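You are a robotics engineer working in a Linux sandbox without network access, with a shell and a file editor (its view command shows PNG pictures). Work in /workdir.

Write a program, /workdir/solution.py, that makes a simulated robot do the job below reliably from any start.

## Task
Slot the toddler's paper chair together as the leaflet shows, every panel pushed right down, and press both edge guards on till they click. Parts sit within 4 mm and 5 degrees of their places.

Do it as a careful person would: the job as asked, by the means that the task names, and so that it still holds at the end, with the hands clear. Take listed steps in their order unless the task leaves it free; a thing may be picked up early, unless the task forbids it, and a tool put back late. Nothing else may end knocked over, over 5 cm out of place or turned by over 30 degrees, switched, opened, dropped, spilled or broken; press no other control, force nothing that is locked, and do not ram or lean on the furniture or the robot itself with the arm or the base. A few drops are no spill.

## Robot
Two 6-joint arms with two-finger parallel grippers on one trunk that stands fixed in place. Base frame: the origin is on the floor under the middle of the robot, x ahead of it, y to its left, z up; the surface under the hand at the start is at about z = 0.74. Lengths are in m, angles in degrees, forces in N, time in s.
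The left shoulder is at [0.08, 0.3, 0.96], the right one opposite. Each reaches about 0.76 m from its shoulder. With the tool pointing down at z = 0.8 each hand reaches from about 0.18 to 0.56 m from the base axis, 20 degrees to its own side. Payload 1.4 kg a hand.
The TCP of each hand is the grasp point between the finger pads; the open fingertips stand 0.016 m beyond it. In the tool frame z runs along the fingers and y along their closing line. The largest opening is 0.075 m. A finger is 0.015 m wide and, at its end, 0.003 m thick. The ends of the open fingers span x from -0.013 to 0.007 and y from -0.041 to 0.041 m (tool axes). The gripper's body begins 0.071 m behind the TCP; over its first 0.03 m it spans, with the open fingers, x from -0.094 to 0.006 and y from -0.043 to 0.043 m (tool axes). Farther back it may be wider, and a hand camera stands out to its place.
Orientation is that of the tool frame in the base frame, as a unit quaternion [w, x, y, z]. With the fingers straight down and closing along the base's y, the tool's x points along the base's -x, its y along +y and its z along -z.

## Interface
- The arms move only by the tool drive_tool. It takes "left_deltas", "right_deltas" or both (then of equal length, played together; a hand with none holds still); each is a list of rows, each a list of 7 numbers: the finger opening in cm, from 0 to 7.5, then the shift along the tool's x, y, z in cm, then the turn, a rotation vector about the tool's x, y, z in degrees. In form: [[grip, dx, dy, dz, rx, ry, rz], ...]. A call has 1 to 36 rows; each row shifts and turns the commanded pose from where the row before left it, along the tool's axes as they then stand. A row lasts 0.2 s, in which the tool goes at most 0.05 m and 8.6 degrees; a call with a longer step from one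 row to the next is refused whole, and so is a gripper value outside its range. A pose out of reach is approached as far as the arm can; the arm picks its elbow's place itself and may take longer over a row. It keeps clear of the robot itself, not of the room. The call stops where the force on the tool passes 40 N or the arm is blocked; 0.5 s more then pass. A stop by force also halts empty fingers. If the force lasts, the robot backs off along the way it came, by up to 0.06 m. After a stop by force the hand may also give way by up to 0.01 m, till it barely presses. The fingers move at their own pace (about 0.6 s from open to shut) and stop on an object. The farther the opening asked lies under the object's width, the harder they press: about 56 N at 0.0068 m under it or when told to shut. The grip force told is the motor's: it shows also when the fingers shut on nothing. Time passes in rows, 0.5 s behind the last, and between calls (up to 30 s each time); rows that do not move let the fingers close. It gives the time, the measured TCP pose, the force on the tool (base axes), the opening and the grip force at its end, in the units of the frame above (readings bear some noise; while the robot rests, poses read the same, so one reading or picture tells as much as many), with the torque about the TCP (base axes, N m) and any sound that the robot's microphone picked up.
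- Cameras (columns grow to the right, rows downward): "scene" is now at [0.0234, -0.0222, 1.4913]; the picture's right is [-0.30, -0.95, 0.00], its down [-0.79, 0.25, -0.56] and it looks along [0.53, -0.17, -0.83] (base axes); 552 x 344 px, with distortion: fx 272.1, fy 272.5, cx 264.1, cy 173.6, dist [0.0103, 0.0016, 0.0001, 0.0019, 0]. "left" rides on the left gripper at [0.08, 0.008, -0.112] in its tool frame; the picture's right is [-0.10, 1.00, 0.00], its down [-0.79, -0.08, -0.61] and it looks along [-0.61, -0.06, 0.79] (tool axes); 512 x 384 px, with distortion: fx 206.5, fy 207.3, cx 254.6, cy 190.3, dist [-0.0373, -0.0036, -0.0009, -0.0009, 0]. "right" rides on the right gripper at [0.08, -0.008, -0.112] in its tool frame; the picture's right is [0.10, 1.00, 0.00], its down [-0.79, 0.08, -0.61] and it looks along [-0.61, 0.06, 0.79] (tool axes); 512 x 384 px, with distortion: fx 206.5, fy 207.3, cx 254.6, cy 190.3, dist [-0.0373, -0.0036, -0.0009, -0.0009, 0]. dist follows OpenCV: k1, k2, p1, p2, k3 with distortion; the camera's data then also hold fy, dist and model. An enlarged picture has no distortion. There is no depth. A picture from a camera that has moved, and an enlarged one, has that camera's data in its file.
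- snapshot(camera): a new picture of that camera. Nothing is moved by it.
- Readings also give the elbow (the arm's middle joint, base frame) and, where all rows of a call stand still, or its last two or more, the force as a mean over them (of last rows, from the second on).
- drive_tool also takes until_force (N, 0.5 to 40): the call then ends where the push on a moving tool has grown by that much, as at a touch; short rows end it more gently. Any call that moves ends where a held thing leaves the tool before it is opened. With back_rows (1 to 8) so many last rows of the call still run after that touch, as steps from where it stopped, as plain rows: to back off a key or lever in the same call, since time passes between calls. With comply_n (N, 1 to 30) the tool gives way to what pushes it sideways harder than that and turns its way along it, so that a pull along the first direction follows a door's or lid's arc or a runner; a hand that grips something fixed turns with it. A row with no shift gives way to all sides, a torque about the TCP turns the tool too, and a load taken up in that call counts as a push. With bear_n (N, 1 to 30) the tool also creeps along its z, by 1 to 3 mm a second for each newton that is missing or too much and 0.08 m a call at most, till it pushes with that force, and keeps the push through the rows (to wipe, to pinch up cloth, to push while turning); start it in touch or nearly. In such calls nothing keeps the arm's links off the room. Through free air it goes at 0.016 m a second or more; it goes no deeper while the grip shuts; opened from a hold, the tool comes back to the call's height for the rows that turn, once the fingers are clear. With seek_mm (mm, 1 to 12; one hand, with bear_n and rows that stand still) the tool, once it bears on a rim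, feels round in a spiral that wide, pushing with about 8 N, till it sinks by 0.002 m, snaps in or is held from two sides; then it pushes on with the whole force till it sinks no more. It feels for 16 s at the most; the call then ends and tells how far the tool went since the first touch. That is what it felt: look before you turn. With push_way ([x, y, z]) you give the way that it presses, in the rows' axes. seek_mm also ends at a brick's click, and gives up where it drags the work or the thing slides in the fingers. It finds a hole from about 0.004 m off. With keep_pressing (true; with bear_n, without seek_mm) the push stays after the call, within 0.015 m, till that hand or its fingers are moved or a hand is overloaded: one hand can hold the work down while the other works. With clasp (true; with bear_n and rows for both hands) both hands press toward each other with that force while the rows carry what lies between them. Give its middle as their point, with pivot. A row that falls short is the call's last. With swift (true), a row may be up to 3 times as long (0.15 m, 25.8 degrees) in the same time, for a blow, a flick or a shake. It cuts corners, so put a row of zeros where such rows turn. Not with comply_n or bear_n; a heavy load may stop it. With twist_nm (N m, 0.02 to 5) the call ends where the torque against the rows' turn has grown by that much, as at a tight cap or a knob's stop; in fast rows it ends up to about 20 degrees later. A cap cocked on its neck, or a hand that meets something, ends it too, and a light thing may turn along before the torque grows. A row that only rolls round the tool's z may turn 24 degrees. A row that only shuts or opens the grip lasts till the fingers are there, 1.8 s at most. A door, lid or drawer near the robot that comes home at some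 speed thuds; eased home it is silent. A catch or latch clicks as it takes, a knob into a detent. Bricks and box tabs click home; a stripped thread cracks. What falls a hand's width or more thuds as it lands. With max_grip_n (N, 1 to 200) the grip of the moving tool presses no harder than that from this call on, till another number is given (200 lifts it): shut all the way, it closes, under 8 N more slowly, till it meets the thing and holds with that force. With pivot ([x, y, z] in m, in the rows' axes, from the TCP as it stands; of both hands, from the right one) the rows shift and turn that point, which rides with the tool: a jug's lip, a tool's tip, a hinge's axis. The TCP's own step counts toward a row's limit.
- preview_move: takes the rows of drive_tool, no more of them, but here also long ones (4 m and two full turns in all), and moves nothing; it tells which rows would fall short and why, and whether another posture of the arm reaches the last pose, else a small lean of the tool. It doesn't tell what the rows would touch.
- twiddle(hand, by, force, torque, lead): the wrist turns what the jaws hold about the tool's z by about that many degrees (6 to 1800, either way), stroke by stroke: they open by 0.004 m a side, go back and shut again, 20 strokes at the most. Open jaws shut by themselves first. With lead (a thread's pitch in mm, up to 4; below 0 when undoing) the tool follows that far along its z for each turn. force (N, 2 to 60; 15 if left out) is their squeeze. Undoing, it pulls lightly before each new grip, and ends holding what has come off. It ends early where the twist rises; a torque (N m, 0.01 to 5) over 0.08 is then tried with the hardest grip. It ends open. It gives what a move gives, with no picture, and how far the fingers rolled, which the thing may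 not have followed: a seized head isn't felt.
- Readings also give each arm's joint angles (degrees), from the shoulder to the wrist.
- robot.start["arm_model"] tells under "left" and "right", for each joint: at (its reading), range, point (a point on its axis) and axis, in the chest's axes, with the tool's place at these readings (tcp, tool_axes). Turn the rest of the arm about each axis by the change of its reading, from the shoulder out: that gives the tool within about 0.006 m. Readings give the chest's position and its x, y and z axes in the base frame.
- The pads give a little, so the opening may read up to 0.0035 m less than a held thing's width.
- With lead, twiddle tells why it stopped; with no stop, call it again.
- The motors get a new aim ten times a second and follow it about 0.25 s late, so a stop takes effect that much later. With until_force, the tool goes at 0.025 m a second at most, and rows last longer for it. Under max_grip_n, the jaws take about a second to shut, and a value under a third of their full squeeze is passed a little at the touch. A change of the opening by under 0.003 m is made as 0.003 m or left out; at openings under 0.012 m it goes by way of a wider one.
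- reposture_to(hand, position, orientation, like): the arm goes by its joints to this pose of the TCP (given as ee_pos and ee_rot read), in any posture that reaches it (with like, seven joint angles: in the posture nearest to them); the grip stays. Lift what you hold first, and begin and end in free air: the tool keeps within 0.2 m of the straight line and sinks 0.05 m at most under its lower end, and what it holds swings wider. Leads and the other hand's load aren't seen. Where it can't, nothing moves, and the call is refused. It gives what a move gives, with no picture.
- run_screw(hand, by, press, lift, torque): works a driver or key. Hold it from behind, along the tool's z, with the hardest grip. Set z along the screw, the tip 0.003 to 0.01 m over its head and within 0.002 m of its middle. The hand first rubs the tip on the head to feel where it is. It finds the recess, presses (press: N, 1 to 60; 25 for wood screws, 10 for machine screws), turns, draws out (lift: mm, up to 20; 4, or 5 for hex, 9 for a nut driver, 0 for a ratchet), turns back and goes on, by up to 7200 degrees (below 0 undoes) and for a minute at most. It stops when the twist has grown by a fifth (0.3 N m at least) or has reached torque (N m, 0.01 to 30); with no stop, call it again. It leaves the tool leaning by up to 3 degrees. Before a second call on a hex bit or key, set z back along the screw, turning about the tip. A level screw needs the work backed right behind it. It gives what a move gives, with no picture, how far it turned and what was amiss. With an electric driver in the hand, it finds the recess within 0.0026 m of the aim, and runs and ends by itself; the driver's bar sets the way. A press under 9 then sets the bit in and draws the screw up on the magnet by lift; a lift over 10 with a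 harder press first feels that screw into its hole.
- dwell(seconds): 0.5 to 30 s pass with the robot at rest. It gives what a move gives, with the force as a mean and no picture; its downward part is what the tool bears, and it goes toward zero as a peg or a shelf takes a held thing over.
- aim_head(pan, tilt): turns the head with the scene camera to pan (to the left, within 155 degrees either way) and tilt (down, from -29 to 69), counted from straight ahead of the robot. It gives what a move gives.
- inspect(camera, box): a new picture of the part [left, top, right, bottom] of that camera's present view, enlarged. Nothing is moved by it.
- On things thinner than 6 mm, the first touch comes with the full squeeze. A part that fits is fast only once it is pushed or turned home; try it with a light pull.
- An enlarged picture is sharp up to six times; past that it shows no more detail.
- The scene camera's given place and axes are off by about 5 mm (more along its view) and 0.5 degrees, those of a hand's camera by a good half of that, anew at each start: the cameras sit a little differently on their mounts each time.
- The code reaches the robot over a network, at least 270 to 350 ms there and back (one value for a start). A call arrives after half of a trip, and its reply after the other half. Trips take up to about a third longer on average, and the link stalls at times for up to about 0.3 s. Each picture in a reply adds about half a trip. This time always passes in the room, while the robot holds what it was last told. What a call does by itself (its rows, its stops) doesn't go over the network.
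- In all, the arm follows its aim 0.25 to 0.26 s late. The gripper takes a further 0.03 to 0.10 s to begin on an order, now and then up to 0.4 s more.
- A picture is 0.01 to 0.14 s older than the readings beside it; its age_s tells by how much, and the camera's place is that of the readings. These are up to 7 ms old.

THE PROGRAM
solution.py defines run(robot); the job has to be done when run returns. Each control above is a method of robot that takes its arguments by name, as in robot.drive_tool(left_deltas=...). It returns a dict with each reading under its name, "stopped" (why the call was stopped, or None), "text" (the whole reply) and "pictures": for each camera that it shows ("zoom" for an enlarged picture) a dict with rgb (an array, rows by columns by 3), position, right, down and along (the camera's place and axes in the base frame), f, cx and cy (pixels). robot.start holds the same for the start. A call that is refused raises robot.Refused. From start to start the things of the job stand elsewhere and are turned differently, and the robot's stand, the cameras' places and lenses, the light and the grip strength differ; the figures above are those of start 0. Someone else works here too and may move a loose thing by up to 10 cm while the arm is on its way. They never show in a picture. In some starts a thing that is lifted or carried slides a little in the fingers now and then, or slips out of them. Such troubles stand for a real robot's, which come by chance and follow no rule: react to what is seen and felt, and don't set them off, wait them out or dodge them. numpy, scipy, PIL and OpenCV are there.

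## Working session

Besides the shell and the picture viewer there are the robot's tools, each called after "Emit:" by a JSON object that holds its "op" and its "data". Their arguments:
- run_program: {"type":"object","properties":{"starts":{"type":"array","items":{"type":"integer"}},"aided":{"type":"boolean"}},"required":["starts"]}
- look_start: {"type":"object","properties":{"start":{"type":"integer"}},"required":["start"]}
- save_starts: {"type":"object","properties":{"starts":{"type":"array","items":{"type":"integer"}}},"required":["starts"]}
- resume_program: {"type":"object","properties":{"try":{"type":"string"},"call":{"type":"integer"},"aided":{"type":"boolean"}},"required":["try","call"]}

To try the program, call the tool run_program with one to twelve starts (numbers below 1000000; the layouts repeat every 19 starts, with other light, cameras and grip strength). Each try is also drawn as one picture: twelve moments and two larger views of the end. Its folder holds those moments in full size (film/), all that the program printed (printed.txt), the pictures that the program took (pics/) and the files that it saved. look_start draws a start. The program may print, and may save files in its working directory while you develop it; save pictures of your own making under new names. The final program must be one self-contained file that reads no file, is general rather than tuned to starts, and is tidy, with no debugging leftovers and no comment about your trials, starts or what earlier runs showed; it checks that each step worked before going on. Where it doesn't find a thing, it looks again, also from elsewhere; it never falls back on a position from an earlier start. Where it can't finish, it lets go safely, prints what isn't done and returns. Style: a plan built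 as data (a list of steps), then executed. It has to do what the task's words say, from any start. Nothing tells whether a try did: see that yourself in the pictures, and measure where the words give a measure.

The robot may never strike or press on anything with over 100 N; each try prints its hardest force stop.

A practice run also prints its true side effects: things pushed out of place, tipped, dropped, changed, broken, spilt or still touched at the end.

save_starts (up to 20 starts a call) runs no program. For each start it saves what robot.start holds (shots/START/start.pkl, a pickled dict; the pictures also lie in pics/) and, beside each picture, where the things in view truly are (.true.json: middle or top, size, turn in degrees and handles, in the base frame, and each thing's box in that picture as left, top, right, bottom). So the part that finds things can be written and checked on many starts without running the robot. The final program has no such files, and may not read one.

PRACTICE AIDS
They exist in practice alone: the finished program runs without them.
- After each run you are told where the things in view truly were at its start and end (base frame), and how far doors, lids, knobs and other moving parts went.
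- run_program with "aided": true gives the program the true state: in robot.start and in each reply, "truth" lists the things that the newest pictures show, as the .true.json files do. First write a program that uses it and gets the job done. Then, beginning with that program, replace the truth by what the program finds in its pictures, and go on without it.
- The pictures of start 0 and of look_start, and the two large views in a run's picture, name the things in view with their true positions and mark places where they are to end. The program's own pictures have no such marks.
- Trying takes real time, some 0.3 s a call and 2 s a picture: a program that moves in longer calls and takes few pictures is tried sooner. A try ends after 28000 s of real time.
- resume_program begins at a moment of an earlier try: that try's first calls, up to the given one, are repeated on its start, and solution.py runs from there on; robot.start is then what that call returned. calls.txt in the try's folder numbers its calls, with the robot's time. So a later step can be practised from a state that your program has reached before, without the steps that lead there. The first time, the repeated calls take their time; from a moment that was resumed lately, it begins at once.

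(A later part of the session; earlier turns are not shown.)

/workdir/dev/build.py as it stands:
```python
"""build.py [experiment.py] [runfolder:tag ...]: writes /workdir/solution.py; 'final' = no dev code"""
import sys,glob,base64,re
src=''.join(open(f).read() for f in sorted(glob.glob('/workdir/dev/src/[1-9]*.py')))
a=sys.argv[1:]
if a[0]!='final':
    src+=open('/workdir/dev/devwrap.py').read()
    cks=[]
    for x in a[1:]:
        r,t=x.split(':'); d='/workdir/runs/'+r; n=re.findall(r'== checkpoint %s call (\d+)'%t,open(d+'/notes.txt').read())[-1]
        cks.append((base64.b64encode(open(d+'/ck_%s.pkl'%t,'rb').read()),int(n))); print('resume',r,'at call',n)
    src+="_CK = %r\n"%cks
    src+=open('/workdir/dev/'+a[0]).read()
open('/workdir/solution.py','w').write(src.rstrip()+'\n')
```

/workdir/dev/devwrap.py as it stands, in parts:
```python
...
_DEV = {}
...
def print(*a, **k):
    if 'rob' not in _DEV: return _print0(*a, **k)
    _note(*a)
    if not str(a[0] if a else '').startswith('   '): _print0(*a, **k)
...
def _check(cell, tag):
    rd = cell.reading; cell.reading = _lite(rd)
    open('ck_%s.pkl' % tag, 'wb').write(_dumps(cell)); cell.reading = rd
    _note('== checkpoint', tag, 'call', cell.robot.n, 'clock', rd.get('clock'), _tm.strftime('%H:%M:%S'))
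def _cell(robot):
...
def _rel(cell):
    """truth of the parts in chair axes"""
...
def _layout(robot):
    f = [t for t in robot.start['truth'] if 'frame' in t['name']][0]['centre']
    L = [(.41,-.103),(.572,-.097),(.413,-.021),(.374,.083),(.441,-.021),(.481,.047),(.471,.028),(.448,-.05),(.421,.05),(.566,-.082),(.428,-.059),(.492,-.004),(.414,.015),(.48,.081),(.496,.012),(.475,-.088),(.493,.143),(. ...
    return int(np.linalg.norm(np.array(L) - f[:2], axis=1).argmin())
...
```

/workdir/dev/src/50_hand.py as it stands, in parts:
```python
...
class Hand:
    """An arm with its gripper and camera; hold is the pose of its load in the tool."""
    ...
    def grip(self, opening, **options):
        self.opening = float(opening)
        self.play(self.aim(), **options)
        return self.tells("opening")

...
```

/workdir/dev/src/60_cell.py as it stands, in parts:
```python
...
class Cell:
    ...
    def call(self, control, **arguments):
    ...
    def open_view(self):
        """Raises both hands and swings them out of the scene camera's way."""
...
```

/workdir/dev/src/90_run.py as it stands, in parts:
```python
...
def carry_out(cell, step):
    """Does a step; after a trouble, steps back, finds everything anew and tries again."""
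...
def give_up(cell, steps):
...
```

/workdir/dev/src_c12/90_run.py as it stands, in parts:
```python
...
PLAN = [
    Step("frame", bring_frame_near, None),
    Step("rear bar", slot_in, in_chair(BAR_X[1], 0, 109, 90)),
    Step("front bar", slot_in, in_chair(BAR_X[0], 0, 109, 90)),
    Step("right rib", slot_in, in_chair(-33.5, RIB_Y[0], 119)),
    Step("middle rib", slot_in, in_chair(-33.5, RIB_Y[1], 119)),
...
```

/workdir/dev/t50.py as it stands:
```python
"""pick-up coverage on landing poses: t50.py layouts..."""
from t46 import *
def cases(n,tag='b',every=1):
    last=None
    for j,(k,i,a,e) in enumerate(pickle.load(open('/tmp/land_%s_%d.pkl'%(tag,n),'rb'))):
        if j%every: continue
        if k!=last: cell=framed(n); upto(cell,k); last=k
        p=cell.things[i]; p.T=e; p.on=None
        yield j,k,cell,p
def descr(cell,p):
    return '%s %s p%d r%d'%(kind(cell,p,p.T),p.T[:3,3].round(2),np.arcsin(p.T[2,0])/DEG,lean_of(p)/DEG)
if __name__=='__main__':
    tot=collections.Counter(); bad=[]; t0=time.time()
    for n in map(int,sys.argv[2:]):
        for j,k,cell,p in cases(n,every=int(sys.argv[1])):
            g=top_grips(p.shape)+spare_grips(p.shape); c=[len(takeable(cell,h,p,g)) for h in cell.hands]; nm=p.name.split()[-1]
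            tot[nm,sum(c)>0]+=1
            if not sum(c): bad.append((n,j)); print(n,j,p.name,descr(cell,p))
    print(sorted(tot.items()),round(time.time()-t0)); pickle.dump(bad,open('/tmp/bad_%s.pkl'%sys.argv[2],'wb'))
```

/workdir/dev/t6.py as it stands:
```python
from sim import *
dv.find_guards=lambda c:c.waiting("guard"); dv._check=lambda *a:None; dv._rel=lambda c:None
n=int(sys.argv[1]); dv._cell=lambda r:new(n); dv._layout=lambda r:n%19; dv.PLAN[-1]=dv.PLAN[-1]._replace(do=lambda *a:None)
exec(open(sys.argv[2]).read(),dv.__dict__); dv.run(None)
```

```bash
cd /workdir/dev; cat > x5.py <<'EOF'


_DROPS = {11: [('rear bar', 'carry', 1, 6), ('middle rib', 'carry', 1, 5), ('channel', 'carry', 2, 7), ('green slat', 'carry', 1, 6), ('guard', 'carry', 1, 5)],
          12: [('front bar', 'carry', 1, 5), ('left rib', 'carry', 1, 8), ('channel', 'carry', 4, 6), ('red slat', 'carry', 1, 7)],
          17: [('rear bar', 'lift', 1, 3), ('right rib', 'carry', 1, 7), ('channel', 'carry', 1, 8), ('yellow slat', 'carry', 1, 5), ('red slat', 'right', 1, 3)],
          18: [('front bar', 'carry', 1, 8), ('middle rib', 'lift', 1, 3), ('channel', 'carry', 3, 5), ('green slat', 'carry', 1, 8), ('guard', 'carry', 2, 7)]}
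_play0, _take0, _T0 = Hand.play, Hand.take, _tm.time()
_armed, _done = {}, set()
def _take(h, part, hold):
    fresh = h.load is not part
    _take0(h, part, hold)
    if not fresh: return
    _armed.pop(h.side, None)
    nth = 1 + sum(b.name == part.name and b.on is h.cell.frame for b in h.cell.things)
    for d in _DROPS.get(_DEV.get('layout'), ()):
        if d[0] == part.name and d[2] == nth and d not in _done and (d[1] != 'right' or h.side == 'right'):
            _armed[h.side] = d
def _play(h, postures, **o):
    d = _armed.get(h.side)
    if d and h.load and not o and np.ndim(postures) == 2 and _sys._getframe(1).f_code.co_name == ('straight' if d[1] == 'lift' else 'travel'):
        _done.add(_armed.pop(h.side)); r = min(d[3], len(postures) - 1); h.watching = None
        rows = h.rows(postures[:r]); h.opening = min(.075, h.width + .01); rows += h.rows(postures[r:r + 1]); rows += [[rows[-1][0], 0, 0, 0, 0, 0, 0]]
        print('   TEST DROP', d, len(postures))
        h.cell.call('drive_tool', **{h.side + '_deltas': rows}); h.grip(0)
        postures = postures[r:]
    return _play0(h, postures, **o)
Hand.play, Hand.take = _play, _take
def run(robot):
    cell=_cell(robot); _DEV['layout']=_layout(robot); failed=[]
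    try:
        if not _CK and not cell.beyond: cell.open_view()
        for k in range(getattr(cell,'next',0),len(PLAN)):
            print('   ####',k,PLAN[k].part)
            if _tm.time()-_T0>3.0*3600: print('out of time'); break
            if failed and (k==len(PLAN)-1 or 'rib' in PLAN[k].part and 'bar' in failed[0]): continue
            if not carry_out(cell,PLAN[k]):
                give_up(cell,PLAN[k:k+1]); failed.append(PLAN[k].part); _rel(cell)
                if len(failed)>2: break
            cell.next=k+1; _check(cell,str(k))
        else: print('done')
    except Exception: print(_tb.format_exc()[-500:])
    _rel(cell)
EOF
(timeout 200 python3 -u t6.py 11 x5.py > /tmp/a.txt 2>&1 & timeout 200 python3 -u t6.py 17 x5.py > /tmp/b.txt 2>&1; wait); grep -v "lowered\|seated\|press\|####" /tmp/a.txt | cut -c1-150 | tail -32; echo; grep "TEST\|done\|:" /tmp/b.txt | cut -c1-150
```

```text
   grip right 12 -75 10 0
   grip right 12 0 15 0
   TEST DROP ('channel', 'carry', 2, 7) 14
   grip right 12 0 25 0
   grip right 12 -30 35 0
   edge grip 11.3
   meeting left 0 -30 [0.38 0.   1.  ] first [-90.   0.  12.] [ 0.42  0.   -0.91] 6 3.2 second [ 0. -4.  0.] [ 0.    1.   -0.09] True 35
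   meeting left 0 -30 [0.38 0.   1.  ] first [-90.   0.  12.] [ 0.42  0.   -0.91] 6 3.2 second [ 0. -4.  0.] [ 0.    1.   -0.09] True 35
   TEST DROP ('green slat', 'carry', 1, 6) 13
   watch left [-11. 215. 109.] [  2.  12.  88.  27.  46. -49.] 0.5 20
   over notches [ 0. -0. 19. -0. -0. -0.]
   drawn [-16.   -0.8  -4. ] 5
   edge grip 12.0
   meeting left 0 -15 [0.34 0.   0.97] first [-90.   0.  12.] [ 0.42  0.   -0.91] 6 3.2 second [ 0. -4.  0.] [ 0.    1.   -0.09] True 35
   meeting left 0 -15 [0.34 0.   0.97] first [-90.   0.  12.] [ 0.42  0.   -0.91] 6 3.2 second [ 0. -4.  0.] [ 0.    1.   -0.09] True 35
   watch left [-11. 215. 109.] [  2.  20.  65.  42.  46. -49.] 1.0 20
   over notches [ 0. -0. 19.  0.  0. -0.]
   drawn [-16.   -0.8  -4. ] 5
   edge grip 12.0
   meeting left 0 -15 [0.34 0.   0.97] first [-90.   0.  12.] [ 0.42  0.   -0.91] 6 3.2 second [ 0. -4.  0.] [ 0.    1.   -0.09] True 35
   meeting left 0 -15 [0.34 0.   0.97] first [-90.  -0.  12.] [ 0.42  0.   -0.91] 6 3.2 second [ 0. -4.  0.] [ 0.    1.   -0.09] True 35
   watch left [ -3. 164. 112.] [ -7.  47.  53.  39.  21. 108.] 1.0 20
   over notches [ 0.  0. 19.  0.  0. -0.]
   drawn [-16.   -0.8  -4. ] 5
   move left 0.013 [-0.34  0.   -0.94] [-0.115 -0.03   0.168] 60 [0. 0. 1.]
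   TEST DROP ('guard', 'carry', 1, 5) 12
   move right 0.013 [ 0.77  0.   -0.64] [ 0.132 -0.12   0.34 ] 0 [0. 0. 1.]
   watch left [ 17. 264. 141.] [ 24.  28.  46.  39.  46. -78.] 6.7 20
   move left 0.013 [-0.17  0.   -0.98] [-0.115  0.09   0.168] -120 [0. 0. 1.]
   move left 0.013 [ 0.87  0.   -0.5 ] [0.132 0.12  0.34 ] 0 [0. 0. 1.]
   watch right [  -4. -253.  152.] [ 18.  17.  66.  27.  31. -86.] 6.8 20
done

   TEST DROP ('rear bar', 'lift', 1, 3) 4
   TEST DROP ('right rib', 'carry', 1, 7) 15
   TEST DROP ('channel', 'carry', 1, 8) 16
   TEST DROP ('yellow slat', 'carry', 1, 5) 17
   TEST DROP ('red slat', 'right', 1, 3) 14
done
```

```bash
cd /workdir/dev; python3 build.py x5.py; cp -r src src_019; (nohup nice python3 -u t50.py 1 0 1 2 3 4 5 6 > /tmp/cov_a.txt 2>&1 &) ; (nohup nice python3 -u t50.py 1 7 8 9 10 11 12 13 > /tmp/cov_b.txt 2>&1 &)
```

```text
(no output)
```

Emit:
{"op": "run_program", "data": {"starts": [30,31,36,37], "aided": true}}

```text
start 30: the program ran to its end; ended at 1587 s after 998 calls; force stops 0; side effects: none; picture: runs/019_start30/film.png
truly, at the start (base frame, m): toddler chair frame middle [0.492, -0.004, 0.912], turned -87.0 degrees; slotted cross bar middle [0.441, 0.235, 0.794], turned -4.0 degrees; slotted cross bar middle [0.438, 0.201, 0.794], turned -4.0 degrees; seat rib middle [0.487, 0.334, 0.784], turned -4.0 degrees; seat rib middle [0.485, 0.3, 0.784], turned -4.0 degrees; seat rib middle [0.483, 0.266, 0.784], turned -4.0 degrees; back slat middle [0.452, 0.404, 0.775], turned -4.0 degrees; back slat middle [0.449, 0.37, 0.775], turned -4.0 degrees; back slat middle [0.454, 0.438, 0.775], turned -4.0 degrees; seat channel middle [0.459, -0.224, 0.775], turned -1.0 degrees; seat channel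 middle [0.457, -0.296, 0.775], turned -1.0 degrees; seat channel middle [0.455, -0.368, 0.775], turned -1.0 degrees; seat channel middle [0.454, -0.44, 0.775], turned -1.0 degrees; edge guard middle [0.327, 0.34, 0.757], turned -94.0 degrees; edge guard middle [0.324, 0.292, 0.757], turned -94.0 degrees; panel stand middle [0.446, 0.319, 0.752], turned -94.0 degrees
truly, at the end (base frame, m): toddler chair frame middle [0.45, -0.018, 0.912], turned -85.0 degrees; seat rib middle [0.412, 0.039, 0.859], turned 5.0 degrees; seat rib middle [0.418, -0.021, 0.859], turned 5.0 degrees; seat rib middle [0.424, -0.081, 0.859], turned 5.0 degrees; back slat middle [0.534, -0.01, 0.936], turned -85.0 degrees; back slat middle [0.556, -0.008, 0.99], turned -85.0 degrees; back slat middle [0.578, -0.006, 1.044], turned -85.0 degrees; seat channel middle [0.343, -0.027, 0.874], turned 95.0 degrees; seat channel middle [0.492, -0.013, 0.874], turned 95.0 degrees; seat channel middle [0.393, -0.023, 0.874], turned 95.0 degrees; seat channel middle [0.443, -0.019, 0.874], turned 95.0 degrees; edge guard middle [0.57, 0.114, 1.081], turned -85.0 degrees; edge guard middle [0.592, -0.125, 1.081], turned -85.0 degrees; panel stand middle [0.446, 0.32, 0.752], turned -94.0 degrees; orange t-shirt middle [0.571, 0.718, 0.776], its own corners (two of the hem, then the upper outer ends) [[0.575, 0.639, 0.745], [0.567, 0.711, 0.745], [0.669, 0.767, 0.745], [0.494, 0.663, 0.745]], the middle of its top edge [0.593, 0.802, 0.749], 20% lying open
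rear bar: the rear bar slipped out of the left hand
middle rib: the middle rib slipped out of the left hand
channel: the channel slipped out of the right hand
channel: the channel is not where it was
green slat: the green slat slipped out of the left hand
guard: the guard slipped out of the left hand
done
TRUE in place 12 worst 2.2 ; off: []

start 31: the program ran to its end; ended at 1667 s after 1075 calls; force stops 0; side effects: none; picture: runs/019_start31/film.png
truly, at the start (base frame, m): toddler chair frame middle [0.414, 0.015, 0.912], turned -99.0 degrees; slotted cross bar middle [0.381, 0.25, 0.794], turned -3.0 degrees; slotted cross bar middle [0.379, 0.216, 0.794], turned -3.0 degrees; seat rib middle [0.426, 0.35, 0.784], turned -3.0 degrees; seat rib middle [0.424, 0.316, 0.784], turned -3.0 degrees; seat rib middle [0.423, 0.282, 0.784], turned -3.0 degrees; back slat middle [0.389, 0.419, 0.775], turned -3.0 degrees; back slat middle [0.387, 0.385, 0.775], turned -3.0 degrees; back slat middle [0.39, 0.453, 0.775], turned -3.0 degrees; seat channel middle [0.346, -0.188, 0.771], turned -6.0 degrees; seat channel middle [0.399, -0.301, 0.775], turned 2.0 degrees; seat channel middle [0.401, -0.373, 0.775], turned 2.0 degrees; seat channel middle [0.403, -0.445, 0.775], turned 2.0 degrees; edge guard middle [0.266, 0.353, 0.757], turned -93.0 degrees; edge guard middle [0.263, 0.305, 0.757], turned -93.0 degrees; panel stand middle [0.385, 0.334, 0.752], turned -93.0 degrees
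truly, at the end (base frame, m): toddler chair frame middle [0.433, 0.402, 0.909], turned 25.0 degrees; slotted cross bar middle [0.407, 0.282, 0.927], turned -154.0 degrees; slotted cross bar middle [0.505, 0.389, 0.894], turned 27.0 degrees; seat rib middle [0.435, 0.336, 0.853], turned -133.0 degrees; seat rib middle [0.448, 0.342, 0.911], turned 47.0 degrees; seat rib middle [0.462, 0.349, 0.969], turned 47.0 degrees; back slat middle [0.463, 0.486, 0.891], turned 45.0 degrees; back slat middle [0.436, 0.541, 0.891], turned 46.0 degrees; back slat middle [0.421, 0.585, 0.893], turned 27.0 degrees; seat channel middle [0.389, 0.299, 0.93], turned -154.0 degrees; seat channel middle [0.421, 0.336, 0.918], turned -154.0 degrees; seat channel middle [0.441, 0.385, 0.913], turned -176.0 degrees; seat channel middle [0.316, -0.189, 0.774], turned 13.0 degrees; edge guard middle [0.262, -0.317, 0.757], turned -11.0 degrees; edge guard middle [0.425, 0.625, 1.01], turned -154.0 degrees; panel stand middle [0.31, 0.404, 0.752], turned -66.0 degrees
front bar: the front bar slipped out of the left hand
left rib: the left rib slipped out of the left hand
channel: the channel slipped out of the right hand
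channel: no way is found to get hold of the channel
channel: no way is found to get hold of the channel
channel: no way is found to get hold of the channel
channel: no way is found to get hold of the channel
Not done: channel
TRUE in place 8 worst 1.3 ; off: ['hannel [ -84 -208   33] 15 172']
red slat: the red slat slipped out of the left hand
guard: the guard does not sit on its post
guard: the frame is not found
guard: the frame is not found
guard: the frame is not found
guard: the frame is not found
Not done: guard
TRUE in place 0 worst 0.0 ; off: ['ss bar [-98  74 187] 1 85', 'ss bar [-42 -60 154] 2 85', 'at rib [-61  26 113] 22 85', 'at rib [-61  12 171] 22 85', 'at rib [-60  -4 229] 22 82', 'k slat [ 63 -63 151] 20 90', 'k slat [125 -61 151] 21 90', 'k slat [171 -66 153] 2 85', 'hannel [-75  83 190] 1 85', 'hannel [-55  39 178] 1 85', 'hannel [-19   0 173] -21 78', 'hannel [-486  356   34] -12 171', ' guard [205 -87 270] 1 85']
done
TRUE in place 0 worst 0.0 ; off: ['ss bar [-98  74 187] 1 85', 'ss bar [-42 -60 154] 2 85', 'at rib [-61  26 113] 22 85', 'at rib [-61  12 171] 22 85', 'at rib [-60  -4 229] 22 82', 'k slat [ 63 -63 151] 20 90', 'k slat [125 -61 151] 21 90', 'k slat [171 -66 153] 2 85', 'hannel [-75  83 190] 1 85', 'hannel [-55  39 178] 1 85', 'hannel [-19   0 173] -21 78', 'hannel [-486  356   34] -12 171', ' guard [205 -87 270] 1 85']

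start 36: the program ran to its end; ended at 1764 s after 1116 calls; force stops 0; side effects: none; picture: runs/019_start36/film.png
truly, at the start (base frame, m): toddler chair frame middle [0.444, 0.027, 0.912], turned -75.0 degrees; slotted cross bar middle [0.383, 0.307, 0.794], turned 2.0 degrees; slotted cross bar middle [0.384, 0.273, 0.794], turned 2.0 degrees; seat rib middle [0.419, 0.41, 0.784], turned 2.0 degrees; seat rib middle [0.42, 0.376, 0.784], turned 2.0 degrees; seat rib middle [0.422, 0.342, 0.784], turned 2.0 degrees; back slat middle [0.376, 0.476, 0.775], turned 2.0 degrees; back slat middle [0.378, 0.442, 0.775], turned 2.0 degrees; back slat middle [0.375, 0.51, 0.775], turned 2.0 degrees; seat channel middle [0.407, -0.203, 0.775], turned -7.0 degrees; seat channel middle [0.398, -0.274, 0.775], turned -7.0 degrees; seat channel middle [0.39, -0.346, 0.775], turned -7.0 degrees; seat channel middle [0.381, -0.417, 0.775], turned -7.0 degrees; edge guard middle [0.268, 0.398, 0.755], turned -91.0 degrees; edge guard middle [0.243, 0.339, 0.755], turned 10.0 degrees; seat board middle [0.394, -0.31, 0.744], turned -97.0 degrees
truly, at the end (base frame, m): toddler chair frame middle [0.492, 0.09, 0.912], turned -52.0 degrees; slotted cross bar middle [0.407, 0.023, 0.849], turned -52.0 degrees; slotted cross bar middle [0.525, 0.115, 0.849], turned -52.0 degrees; seat rib middle [0.428, 0.116, 0.859], turned 38.0 degrees; seat rib middle [0.465, 0.069, 0.859], turned 38.0 degrees; seat rib middle [0.502, 0.022, 0.859], turned 38.0 degrees; back slat middle [0.557, 0.141, 0.936], turned -52.0 degrees; back slat middle [0.378, 0.3, 0.791], turned 11.0 degrees; back slat middle [0.592, 0.169, 1.044], turned -52.0 degrees; seat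 channel middle [0.525, 0.116, 0.874], turned 128.0 degrees; seat channel middle [0.406, 0.024, 0.874], turned 128.0 degrees; seat channel middle [0.445, 0.054, 0.874], turned 128.0 degrees; seat channel middle [0.522, 0.038, 0.873], turned 129.0 degrees; edge guard middle [0.271, 0.404, 0.755], turned -95.0 degrees; edge guard middle [0.249, 0.343, 0.755], turned 18.0 degrees; panel stand middle [0.383, 0.404, 0.752], turned -84.0 degrees
rear bar: the rear bar slipped out of the left hand
right rib: the right rib slipped out of the left hand
channel: the channel slipped out of the right hand
channel: the right hand's camera does not show what it should
channel: the right hand's camera does not show what it should
channel: the right hand's camera does not show what it should
channel: the channel is not found
channel: the frame is not where it was
yellow slat: the yellow slat slipped out of the left hand
yellow slat: the yellow slat is not found
yellow slat: the yellow slat is not found
yellow slat: the yellow slat is not found
yellow slat: the yellow slat is not found
Not done: yellow slat
TRUE in place 9 worst 1.5 ; off: ['hannel [-10 -61 133] 0 0', ' guard [-88 291  15] -16 90', ' guard [-121  236   15] 15 90']
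red slat: the red slat slipped out of the right hand
red slat: the frame is not where it was
guard: the left hand's camera does not show what it should
guard: no guard can be brought to its post
guard: the guard is not found
guard: the frame is not found
guard: the frame is not found
Not done: guard
TRUE in place 10 worst 1.1 ; off: ['hannel [ -8 -59 133] 1 0', ' guard [ 19 383  15] -43 90', ' guard [-36 349  15] -20 90']
guard: the guard is not found
guard: the frame is not found
guard: the frame is not found
guard: the frame is not found
guard: the frame is not found
Not done: guard
TRUE in place 10 worst 1.1 ; off: ['hannel [ -8 -59 133] 1 0', ' guard [ 19 383  15] -43 90', ' guard [-36 349  15] -20 90']
TRUE in place 10 worst 1.1 ; off: ['hannel [ -8 -59 133] 1 0', ' guard [ 19 383  15] -43 90', ' guard [-36 349  15] -20 90']

start 37: the program ran to its end; ended at 1645 s after 1050 calls; force stops 0; side effects: none; picture: runs/019_start37/film.png
truly, at the start (base frame, m): toddler chair frame middle [0.431, 0.017, 0.912], turned -96.0 degrees; slotted cross bar middle [0.461, 0.235, 0.794], turned -1.0 degrees; slotted cross bar middle [0.46, 0.201, 0.794], turned -1.0 degrees; seat rib middle [0.504, 0.336, 0.784], turned -1.0 degrees; seat rib middle [0.503, 0.302, 0.784], turned -1.0 degrees; seat rib middle [0.502, 0.268, 0.784], turned -1.0 degrees; back slat middle [0.465, 0.405, 0.775], turned -1.0 degrees; back slat middle [0.464, 0.371, 0.775], turned -1.0 degrees; back slat middle [0.466, 0.439, 0.775], turned -1.0 degrees; seat channel middle [0.461, -0.22, 0.775], turned -4.0 degrees; seat channel middle [0.456, -0.292, 0.775], turned -4.0 degrees; seat channel middle [0.45, -0.363, 0.775], turned -4.0 degrees; seat channel middle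 [0.394, -0.434, 0.775], turned 175.0 degrees; edge guard middle [0.344, 0.336, 0.757], turned -91.0 degrees; edge guard middle [0.329, 0.297, 0.755], turned 82.0 degrees; seat board middle [0.453, -0.328, 0.744], turned -94.0 degrees
truly, at the end (base frame, m): toddler chair frame middle [0.425, 0.022, 0.912], turned -88.0 degrees; seat rib middle [0.39, 0.081, 0.859], turned 2.0 degrees; seat rib middle [0.392, 0.021, 0.859], turned 2.0 degrees; seat rib middle [0.394, -0.039, 0.859], turned 2.0 degrees; back slat middle [0.508, 0.024, 0.936], turned -88.0 degrees; back slat middle [0.53, 0.025, 0.99], turned -88.0 degrees; back slat middle [0.553, 0.025, 1.044], turned -88.0 degrees; seat channel middle [0.317, 0.019, 0.874], turned 92.0 degrees; seat channel middle [0.367, 0.021, 0.874], turned 92.0 degrees; seat channel middle [0.467, 0.022, 0.874], turned 92.0 degrees; seat channel middle [0.417, 0.021, 0.874], turned -88.0 degrees; edge guard middle [0.552, 0.146, 1.081], turned 92.0 degrees; edge guard middle [0.561, -0.093, 1.081], turned 93.0 degrees; orange t-shirt middle [0.571, 0.718, 0.776], its own corners (two of the hem, then the upper outer ends) [[0.575, 0.639, 0.745], [0.567, 0.711, 0.745], [0.669, 0.767, 0.745], [0.494, 0.663, 0.745]], the middle of its top edge [0.593, 0.802, 0.749], 20% lying open
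front bar: the front bar slipped out of the left hand
front bar: the left hand did not close on the front bar
right rib: the right rib slipped out of the left hand
middle rib: the middle rib slipped out of the left hand
channel: the channel slipped out of the right hand
channel: the right hand did not close on the channel
channel: the right hand did not close on the channel
green slat: the green slat slipped out of the left hand
guard: the guard slipped out of the left hand
done
TRUE in place 12 worst 1.6 ; off: []
```

```bash
cd /workdir/runs; grep -n "#### 13" 019_start31/notes.txt; sed -n '/#### 13/,/frame is not found/p' 019_start31/notes.txt | cut -c1-210 | tail -50; cat /tmp/cov_a.txt /tmp/cov_b.txt | cut -c1-200
```

```text
404:   #### 13 guard
   guard 0.77 [ 0.291 -0.068  0.908] -165 [0. 0. 1.]
   move left 0.013 [-0.77  0.   -0.64] [0.132 0.12  0.341] 180 [ 0. -0.  1.]
obs 903 l hand -3.0 0.3 1.4 0.1 -0.3 0.0 | hold  | all 0.69/1073 0.87/90 part 0.93/120 0.00/0 | fr 0.1 0.1 0
obs 908 l hand -0.3 0.1 1.4 -0.0 -0.2 0.0 | hold  | all 0.71/1035 0.85/151 part 0.95/87 0.00/0 | fr -0.4 -0.1
   watch right [ -31. -307.   80.] [ 21.   9.  84.   0.  55. -35.] 4.4 20
obs 917 l hand -1.7 -2.8 6.4 1.2 1.3 0.1 | hold 2.0 -3.7 0.5 1.0 -3.1 -0.1 | all 0.80/156 0.80/229 part 0.78/55 0.00/0 | fr -0.0 -0.9
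obs 920 r hand -2.5 1.0 -0.5 -0.8 -0.5 0.6 | hold  | all 0.74/212 0.78/228 part 0.33/40 0.33/3 | fr 0.1 -0.1 
   guesses [0.81]
   measured 0.81 ['0.93/15', '0.73/15', '0.75/12']
obs 928 l hand 2.7 -0.3 1.0 0.1 1.3 0.1 | hold 0.8 0.9 -2.8 -0.1 0.5 -0.1 | all 0.81/223 0.76/229 part 0.75/57 0.00/0 | fr -0.1 -0.3
obs 931 r hand -0.6 -0.1 -0.4 -0.1 -0.1 0.3 | hold  | all 0.79/259 0.79/233 part 0.43/42 0.00/0 | fr 0.0 -0.0 
   guesses [0.95]
   measured 0.95 ['1.00/20', '0.90/20', '0.00/0']
obs 939 l hand -0.3 0.2 -0.1 -0.1 0.3 -0.1 | hold 0.3 -0.2 -0.1 0.3 -0.8 0.0 | all 0.86/222 0.77/238 part 0.57/58 0.00/0 | fr -0.1 0.1 
obs 942 r hand -0.5 -0.2 -0.3 0.0 -0.1 0.0 | hold  | all 0.82/253 0.79/232 part 0.68/40 0.00/0 | fr 0.0 -0.1 
   guesses [0.84]
   measured 0.84 ['0.95/19', '0.74/19', '0.00/0']
   lowered 18 [-0.6 -0.3 17.7 -0.1 -0.1  0. ]
   lowered 15 [ 0.2  0.3 15.3 -0.1 -0.1 -0.2]
   lowered 1 [-0.1 -1.2  6.1 -0.1  0.5  0.2]
   lowered 1 [-1.5  0.5  3.6  0.3  0.9  0.4]
obs 953 r hand -0.4 -0.1 -0.3 0.0 -0.1 0.1 | hold  | all 0.88/211 0.80/250 part 0.76/34 0.00/0 | fr 0.8 0.6 0
   guesses [0.86]
   measured 0.86 ['0.89/18', '0.83/18', '0.00/0']
   press on [-0.   0.2  3.3  0.3  1.   0.7] [-1.0, 0.3, 1.9] 
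   press 26 [0.8 1.2 3.3 0.3 1.6 0.7] [1.2, -0.6, 1.2] 
obs 957 r hand -0.1 -0.0 -0.2 0.0 -0.0 0.0 | hold  | all 0.85/210 0.82/250 part 0.65/34 0.00/0 | fr -0.1 -0.1
   guesses [0.92]
   measured 0.92 ['0.94/17', '0.89/19', '0.00/0']
   press on [0.3 1.  3.6 0.3 1.6 0.7] [1.2, -0.6, 1.2] 
call 958 drive_tool ['stops so far: 1', 'stopped in row 11 (left hand): the arm was blocked; the commanded pose is now the measured one']
   press 33 [-12.5   4.9  10.4   1.3   4.9   0.5] [0.4, -0.6, 1.3] 
obs 961 r hand 0.0 0.5 0.2 -0.1 -0.0 -0.0 | hold  | all 0.68/188 0.81/241 part 0.11/36 0.00/0 | fr 16.7 -0.5
   guesses [0.66]
   measured 0.66 ['0.73/30', '0.60/35', '0.00/0']
   press on [16.7  2.1  1.8  1.3  4.5  1.8] [0.4, -0.6, 1.3] 
obs 967 r hand 0.0 0.1 0.1 -0.0 -0.0 -0.0 | hold  | all 0.51/152 0.83/323 part 0.08/65 0.57/23 | fr 14.4 3.0 
   guesses [0.74]
   measured 0.74 ['0.80/20', '0.68/22', '0.00/0']
   press on [14.6 -2.3  0.8 -0.1 -0.4  2.5] [-2.9, 1.6, -2.0] 
obs 973 r hand 0.3 -0.1 0.0 0.0 0.0 0.0 | hold  | all 0.77/115 0.88/274 part 0.60/42 0.00/0 | fr 11.0 2.1 
   guesses [0.69]
   measured 0.69 ['0.80/20', '0.59/22', '0.00/0']
   press on [12.8 -2.4  6.8  0.3  1.6  2.1] [2.8, 0.2, 2.9] 
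obs 979 r hand 0.0 0.2 0.3 -0.0 -0.0 -0.0 | hold  | all 0.56/75 0.88/293 part 0.25/40 0.53/15 | fr 7.2 1.1 -
   guesses [0.79]
   measured 0.79 ['0.75/16', '1.00/19', '0.29/7']
   press on [ 7.6 -2.1  0.9 -0.1  0.3  1.4] [1.2, -1.2, 0.7] 
guard: the guard does not sit on its post
guard: the frame is not found
0 1 rear bar table low level lean [0.39 0.08 0.78] p0 r70
0 6 rear bar stand low level lean [0.48 0.08 0.78] p-4 r68
0 8 rear bar stand low level lean [0.51 0.08 0.78] p-8 r68
0 9 rear bar table low level flat [0.86 0.22 0.74] p0 r89
0 25 channel table low level down [ 0.33 -0.27  0.77] p0 r-180
0 27 channel table low level up [ 0.32 -0.27  0.77] p0 r0
1 6 front bar table low level flat [0.18 0.09 0.74] p0 r89
2 18 left rib table low level flat [0.32 0.12 0.74] p0 r90
2 23 channel table low level down [ 0.7  -0.22  0.77] p0 r-177
3 8 front bar stand low level flat [0.28 0.32 0.76] p2 r101
3 19 right rib frame low level flat [0.35 0.07 0.74] p0 r-89
3 31 green slat stand low level lean [0.37 0.51 0.78] p0 r-56
5 32 red slat table low level flat [0.32 0.23 0.74] p0 r89
5 34 red slat table low level flat [0.34 0.22 0.74] p0 r90
6 0 rear bar table low level lean [0.45 0.18 0.76] p0 r107
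6 1 rear bar table low level lean [0.45 0.18 0.76] p0 r107
6 37 green slat table low level flat [0.21 0.18 0.75] p-2 r-90
[(('bar', False), 8), (('bar', True), 62), (('channel', False), 3), (('channel', True), 67), (('rib', False), 2), (('rib', True), 68), (('slat', False), 4), (('slat', True), 66)] 715
7 34 yellow slat table low level flat [0.17 0.31 0.74] p0 r89
7 37 yellow slat table low level up [0.39 0.09 0.77] p0 r10
8 5 rear bar stand low level lean [0.3  0.23 0.76] p2 r106
8 9 rear bar table low level lean [0.34 0.21 0.76] p0 r-71
8 35 red slat table low level flat [0.45 0.2  0.74] p0 r90
9 22 channel table low level flat [ 0.58 -0.27  0.76] p0 r-90
9 31 green slat stand low level flat [0.52 0.32 0.77] p0 r-90
10 36 yellow slat stand low level lean [0.25 0.17 0.77] p0 r-132
12 0 rear bar table low level lean [0.38 0.18 0.76] p0 r113
12 3 rear bar stand low level lean [0.33 0.2  0.76] p2 r107
12 5 rear bar table low level flat [0.32 0.2  0.76] p5 r-79
12 7 rear bar table low level lean [0.34 0.18 0.76] p2 r104
12 26 channel table low level up [ 0.3  -0.16  0.77] p0 r0
13 36 yellow slat table low level flat [0.4  0.24 0.74] p0 r-89
[(('bar', False), 6), (('bar', True), 64), (('channel', False), 2), (('channel', True), 68), (('rib', True), 70), (('slat', False), 6), (('slat', True), 64)] 744
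```

```bash
cd /workdir/dev; cat t40.py; cat t22.py; cat t52.py | head -30; cat t3.py
```

```text
"""truth changes: t40.py run a b key"""
from dv import *
run=sys.argv[1]; a,b=map(int,sys.argv[2:4]); key=sys.argv[4]; last=[]
for n,name,k,r,cmd in logs(run):
    if n>b: break
    s=[(t['centre'],t['yaw'],t['tilt']) for t in r.get('truth') or [] if key in t['name']]
    new=[x for x in s if not any(np.abs(np.subtract(x[0],y[0])).max()<.0025 and abs(x[2]-y[2])<3 for y in last)]
    if n>=a and new: print(n,name[:6],[(x[0],len(y)) for x,y in k.items() if 'deltas' in x],r.get('clock'),new,r.get('heard') or '')
    last=[y for y in last if not any(np.abs(np.subtract(x[0],y[0])).max()<.0025 for x in new)]+new
from dv import *
run=sys.argv[1]; a,b=map(int,sys.argv[2:4]); side=sys.argv[4] if len(sys.argv)>4 else 'right'
for n,name,k,r,cmd in logs(run):
    if a<=n<=b:
        print(n,name,{x:(len(y) if 'deltas' in x else y) for x,y in k.items()},'grip',k.get(side+'_deltas',[[None]])[-1][0],'t',r.get('clock'),np.array(r.get(side+'_ee_pos',[0])),'F',r.get(side+'_contact_force'),'op',r.get(side+'_opening'),r.get(side+'_gripper_force'),r.get('stopped'))
        if r.get('truth') and len(sys.argv)>5:
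            for t in r['truth']:
                if sys.argv[5] in t['name']: print('      ',t['name'],t['centre'],t.get('yaw'),t.get('tilt'))
"""real pictures of fallen parts"""
from t34 import *
@functools.cache
def picmap(run):
    files=sorted((f for f in os.listdir('/workdir/runs/%s/pics'%run) if f.endswith('.png') and not f.startswith('000')),key=lambda f:int(f.split('_')[0]))
    calls=[n for n,name,*_ in logs(run) if name in('snapshot','inspect')]
    return {n:(int(f.split('_')[0]),f[:-4].split('_')[1]) for n,f in zip(calls,files)},len(files),len(calls)
def rv(run,n,cell):
    k,kind=picmap(run)[0][n]; return pv(run,k,cell,kind)
REAL=[('018_start97',423,427,'green slat'),('018_start97',445,456,'green slat'),('018_start97',452,456,'green slat'),('018_start97',478,483,'green slat'),('018_start99',65,69,'rear bar'),('018_start99',103,107,'rear bar'),('018_start99',136,140,'rear bar'),('018_start99',262,266,'rear bar'),('018_start99',513,530,'yellow slat'),('018_start99',649,None,'rear bar'),
 ('018_start101',123,273,'right rib'),('018_start101',162,273,'right rib'),('018_start101',504,532,'right rib'),('018_start103',70,74,'front bar'),('018_start103',462,466,'red slat')]
if __name__=='__main__':
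    ims=[]
    for r,n in (('018_start97',452),('018_start97',478),('018_start99',65),('018_start99',262),('018_start101',123),('018_start103',462)):
        m=picmap(r); print(m[1:],m[0][n]); ims.append(cv2.imread('/workdir/runs/%s/pics/%03d_%s.png'%(r,*m[0][n])))
    mont(ims,2)
from dv import *
ims=[]
for a in sys.argv[2:]:
    r,n=a.split(':'); t0=time.process_time(); cell,hand,views=refit(r,int(n)); print(round(time.process_time()-t0,1))
    ims+=[draw(v,cell.things,s=float(sys.argv[1])) for v in views]
mont(ims,2 if float(sys.argv[1])>1.1 else 4)
```

```bash
cd /workdir/runs; for r in 019_start30 019_start37; do echo == $r; sed -n '/#### 13/,$p' $r/notes.txt | grep "press\|move\|call\|lowered" | cut -c1-190; done
```

```text
== 019_start30
   move left 0.013 [ 0.34 -0.   -0.94] [-0.115 -0.09   0.168] 0 [-0. -0.  1.]
call 803 drive_tool ['heard: thud']
   move left 0.036 [-0.    0.87 -0.5 ] [-0.115 -0.09   0.168] -80 [ 0. -0.  1.]
   move right 0.013 [ 0.87  0.   -0.5 ] [ 0.131 -0.12   0.34 ] 0 [-0. -0.  1.]
   lowered 18 [-0.6 -1.1 18.  -0.   0.1 -0. ]
   lowered 15 [-0.8  1.4 16.2  0.  -0.1  0.1]
   lowered 1 [ 1.7  0.1  1.3 -0.  -0.2 -0. ]
   press on [-1.4 -0.2  0.8 -0.  -0.4 -0.2] [0.7, 0.1, 0.6] 
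   press 26 [-0.1  0.1  3.5  0.3 -0.6 -0.3] [0.4, 0.4, 0.2] 
   press on [-0.2  0.2  4.2  0.3 -0.7 -0.3] [0.4, 0.4, 0.2] 
call 892 drive_tool ['heard: snap', 'stops so far: 1', 'stopped in row 11 (right hand): the arm was blocked; the commanded pose is now the measured one']
   press 33 [ 4.6  0.3 -1.8  0.1 -1.   0. ] [-2.9, -0.8, 3.3] snap
== checkpoint 13 call 895 clock 1422.7 23:34:00
   move left 0.013 [ 0.  0. -1.] [-0.115  0.03   0.168] -160 [0. 0. 1.]
   move left 0.013 [-0.87  0.   -0.5 ] [0.131 0.12  0.34 ] -180 [-0.  0.  1.]
   lowered 18 [-0.4 -0.7 17.5  0.1 -0.3  0.1]
   lowered 15 [-0.2  0.7 13.5 -0.1 -0.1  0. ]
   lowered 1 [-1.3  0.   3.7  0.5  0.5  0.2]
   press on [-0.   0.7  3.7  0.5  0.5  0.3] [1.3, -0.9, 1.3] 
   press 26 [ 0.7  1.2  3.7 -0.1  0.4  0.3] [2.3, -0.3, 0.3] 
   press on [ 0.6  1.3  4.4 -0.1  0.4  0.2] [2.3, -0.3, 0.3] 
call 979 drive_tool ['heard: snap', 'stops so far: 2', 'stopped in row 11 (left hand): the arm was blocked; the commanded pose is now the measured one']
   press 33 [-5.8  6.4  1.3  0.8  1.5 -0.2] [-3.3, 0.9, 5.2] snap
== checkpoint 14 call 982 clock 1567.6 23:45:38
== checkpoint 15 call 997 clock 1579.6 23:46:48
== 019_start37
   move left 0.036 [ 0.    0.98 -0.17] [-0.115 -0.09   0.168] -140 [-0.  0.  1.]
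   move right 0.013 [-0.87  0.   -0.5 ] [ 0.132 -0.12   0.34 ] -180 [-0. -0.  1.]
   lowered 18 [ 0.2  0.3 16.9  0.   0.   0.2]
   lowered 1 [-1.4  0.4  4.1 -0.1  0.4  0. ]
   press on [-1.3  0.4  3.7 -0.1  0.3 -0. ] [0.9, 0.8, 1.4] 
call 930 drive_tool ['heard: snap']
   press 26 [ 1.4 -0.5 -0.5  0.2 -0.2  0.2] [-1.6, -1.0, -1.9] snap
== checkpoint 13 call 932 clock 1435.3 23:39:51
   move left 0.013 [-0.77  0.   -0.64] [0.132 0.12  0.34 ] -180 [-0. -0.  1.]
call 951 drive_tool ['heard: thud']
   move left 0.036 [ 0.   -0.98 -0.17] [-0.115  0.03   0.168] 20 [0. 0. 1.]
   move left 0.013 [-0.77  0.   -0.64] [0.132 0.12  0.34 ] -180 [-0. -0.  1.]
   lowered 18 [ 0.5  0.7 14.2 -0.2 -0.7 -0. ]
   lowered 15 [-0.3  0.4 16.  -0.   0.1 -0.1]
   lowered 1 [-1.5 -1.3  3.5  0.3  0.6  0.2]
   press on [-1.2 -1.   3.5  0.4 -1.4  0.2] [-0.8, 0.8, -0.6] 
call 1032 drive_tool ['heard: snap']
   press 26 [ 0.  -0.2  1.2  0.2 -1.5  0.1] [1.0, 0.0, 0.7] snap
== checkpoint 14 call 1034 clock 1627.0 23:53:08
== checkpoint 15 call 1049 clock 1637.8 23:54:08
```

```bash
cd /workdir/dev; python3 t22.py 019_start31 950 990 left | grep -v "inspect\|snapshot" | cut -c1-170; python3 t40.py 019_start31 940 1000 guard | cut -c1-200;  python3 t40.py 019_start31 940 1000 frame | cut -c1-200; python3 t3.py 1 019_start31:957 019_start31:961
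```

```text
950 drive_tool {'left_deltas': 1} grip 0.0 t 1503.8 [0.534 0.132 1.099] F [-1.0, 0.3, 1.9] op 0.0122 53.7 None
954 drive_tool {'left_deltas': 19} grip 0.0 t 1510.9 [0.533 0.131 1.099] F [1.2, -0.6, 1.2] op 0.0122 54.3 None
958 drive_tool {'left_deltas': 21} grip 0.0 t 1516.3 [0.544 0.127 1.106] F [0.4, -0.6, 1.3] op 0.0122 54.4 stopped in row 11 (left hand): the arm was blocked; the command
962 drive_tool {'left_deltas': 1} grip 0.0 t 1520.3 [0.55  0.128 1.097] F [-2.6, 0.7, -0.1] op 0.0122 53.7 None
963 drive_tool {'left_deltas': 1} grip 0.0 t 1521.4 [0.554 0.128 1.099] F [-2.5, 0.3, -0.3] op 0.0122 53.8 None
964 drive_tool {'left_deltas': 1} grip 0.0 t 1522.5 [0.561 0.127 1.099] F [-2.9, 1.6, -2.0] op 0.0122 53.7 None
968 drive_tool {'left_deltas': 1} grip 0.0 t 1526.5 [0.576 0.123 1.1  ] F [0.8, -1.4, 0.8] op 0.0122 54.0 None
969 drive_tool {'left_deltas': 1} grip 0.0 t 1527.6 [0.577 0.123 1.106] F [-1.1, 1.1, -2.4] op 0.0122 54.3 None
970 drive_tool {'left_deltas': 1} grip 0.0 t 1528.6 [0.577 0.123 1.106] F [2.8, 0.2, 2.9] op 0.0122 54.6 None
974 drive_tool {'left_deltas': 1} grip 0.0 t 1532.5 [0.59  0.119 1.104] F [-3.2, 1.0, -2.6] op 0.0122 54.3 None
975 drive_tool {'left_deltas': 1} grip 0.0 t 1533.6 [0.591 0.118 1.104] F [-1.2, 1.2, -1.1] op 0.0122 53.8 None
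976 drive_tool {'left_deltas': 1} grip 0.0 t 1534.6 [0.591 0.117 1.099] F [1.2, -1.2, 0.7] op 0.0122 53.9 None
980 drive_tool {'left_deltas': 1} grip 0.0 t 1538.5 [0.598 0.114 1.104] F [-1.7, 2.2, -0.6] op 0.0122 54.1 None
981 drive_tool {'left_deltas': 1} grip 0.0 t 1539.5 [0.6   0.114 1.105] F [-1.1, 0.5, -0.4] op 0.0122 53.4 None
982 drive_tool {'left_deltas': 1} grip 0.0 t 1540.6 [0.601 0.112 1.1  ] F [1.9, -0.9, 1.5] op 0.0122 54.2 None
983 drive_tool {'right_deltas': 21} grip None t 1545.7 [0.601 0.113 1.1  ] F [0.7, -0.5, 1.3] op 0.0122 53.9 None
984 drive_tool {'left_deltas': 17} grip 0.0 t 1550.0 [0.208 0.608 1.008] F [0.2, 0.4, 0.4] op 0.0125 54.6 None
985 aim_head {'pan': 0, 'tilt': 53} grip None t 1551.5 [0.209 0.608 1.008] F [0.5, 0.5, 0.1] op 0.0123 53.9 None
947 drive_ [('l', 1)] 1500.6 [([0.543, 0.135, 1.096], 87.0, 3)] 
949 drive_ [('l', 1)] 1502.7 [([0.543, 0.137, 1.084], 88.0, 3)] 
958 drive_ [('l', 21)] 1516.3 [([0.557, 0.132, 1.09], 88.0, 8), ([0.546, -0.109, 1.081], 86.0, 0)] 
959 snapsh [] None [([0.548, 0.133, 1.081], 87.0, 5)] 
962 drive_ [('l', 1)] 1520.3 [([0.56, 0.13, 1.081], 85.0, 1), ([0.549, -0.11, 1.081], 84.0, 0)] 
963 drive_ [('l', 1)] 1521.4 [([0.564, 0.129, 1.081], 85.0, 1)] 
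964 drive_ [('l', 1)] 1522.5 [([0.57, 0.127, 1.081], 85.0, 1), ([0.555, -0.112, 1.081], 84.0, 0)] 
968 drive_ [('l', 1)] 1526.5 [([0.586, 0.123, 1.081], 83.0, 1), ([0.561, -0.116, 1.081], 82.0, 0)] 
969 drive_ [('l', 1)] 1527.6 [([0.587, 0.123, 1.088], 83.0, 2)] 
974 drive_ [('l', 1)] 1532.5 [([0.599, 0.119, 1.087], 81.0, 2), ([0.565, -0.118, 1.081], 80.0, 0)] 
976 drive_ [('l', 1)] 1534.6 [([0.602, 0.119, 1.081], 81.0, 1)] 
980 drive_ [('l', 1)] 1538.5 [([0.608, 0.116, 1.086], 80.0, 1)] 
982 drive_ [('l', 1)] 1540.6 [([0.611, 0.115, 1.082], 80.0, 0)] 
984 drive_ [('l', 17)] 1550.0 [([0.216, 0.599, 0.992], 153.0, 28), ([0.332, 0.607, 1.017], -88.0, 92)] 
958 drive_ [('l', 21)] 1516.3 [([0.424, 0.021, 0.912], -94.0, 0)] 
962 drive_ [('l', 1)] 1520.3 [([0.432, 0.024, 0.912], -96.0, 0)] 
964 drive_ [('l', 1)] 1522.5 [([0.439, 0.023, 0.912], -97.0, 0)] 
968 drive_ [('l', 1)] 1526.5 [([0.451, 0.023, 0.912], -99.0, 0)] 
974 drive_ [('l', 1)] 1532.5 [([0.458, 0.024, 0.912], -101.0, 0)] 
984 drive_ [('l', 17)] 1550.0 [([0.376, 0.391, 0.908], 101.0, 92)] 
019_start31 957 -0.1 -0.0 -0.2 0.0 -0.0 0.0 [array([ 0.75, 85.  ]), array([  0.91, 125.  ]), array([  0.82, 250.  ])]
0.8
019_start31 961 0.0 0.5 0.2 -0.1 -0.0 -0.0 [array([ 0.67, 78.  ]), array([  0.69, 110.  ]), array([  0.81, 241.  ])]
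1.2
```

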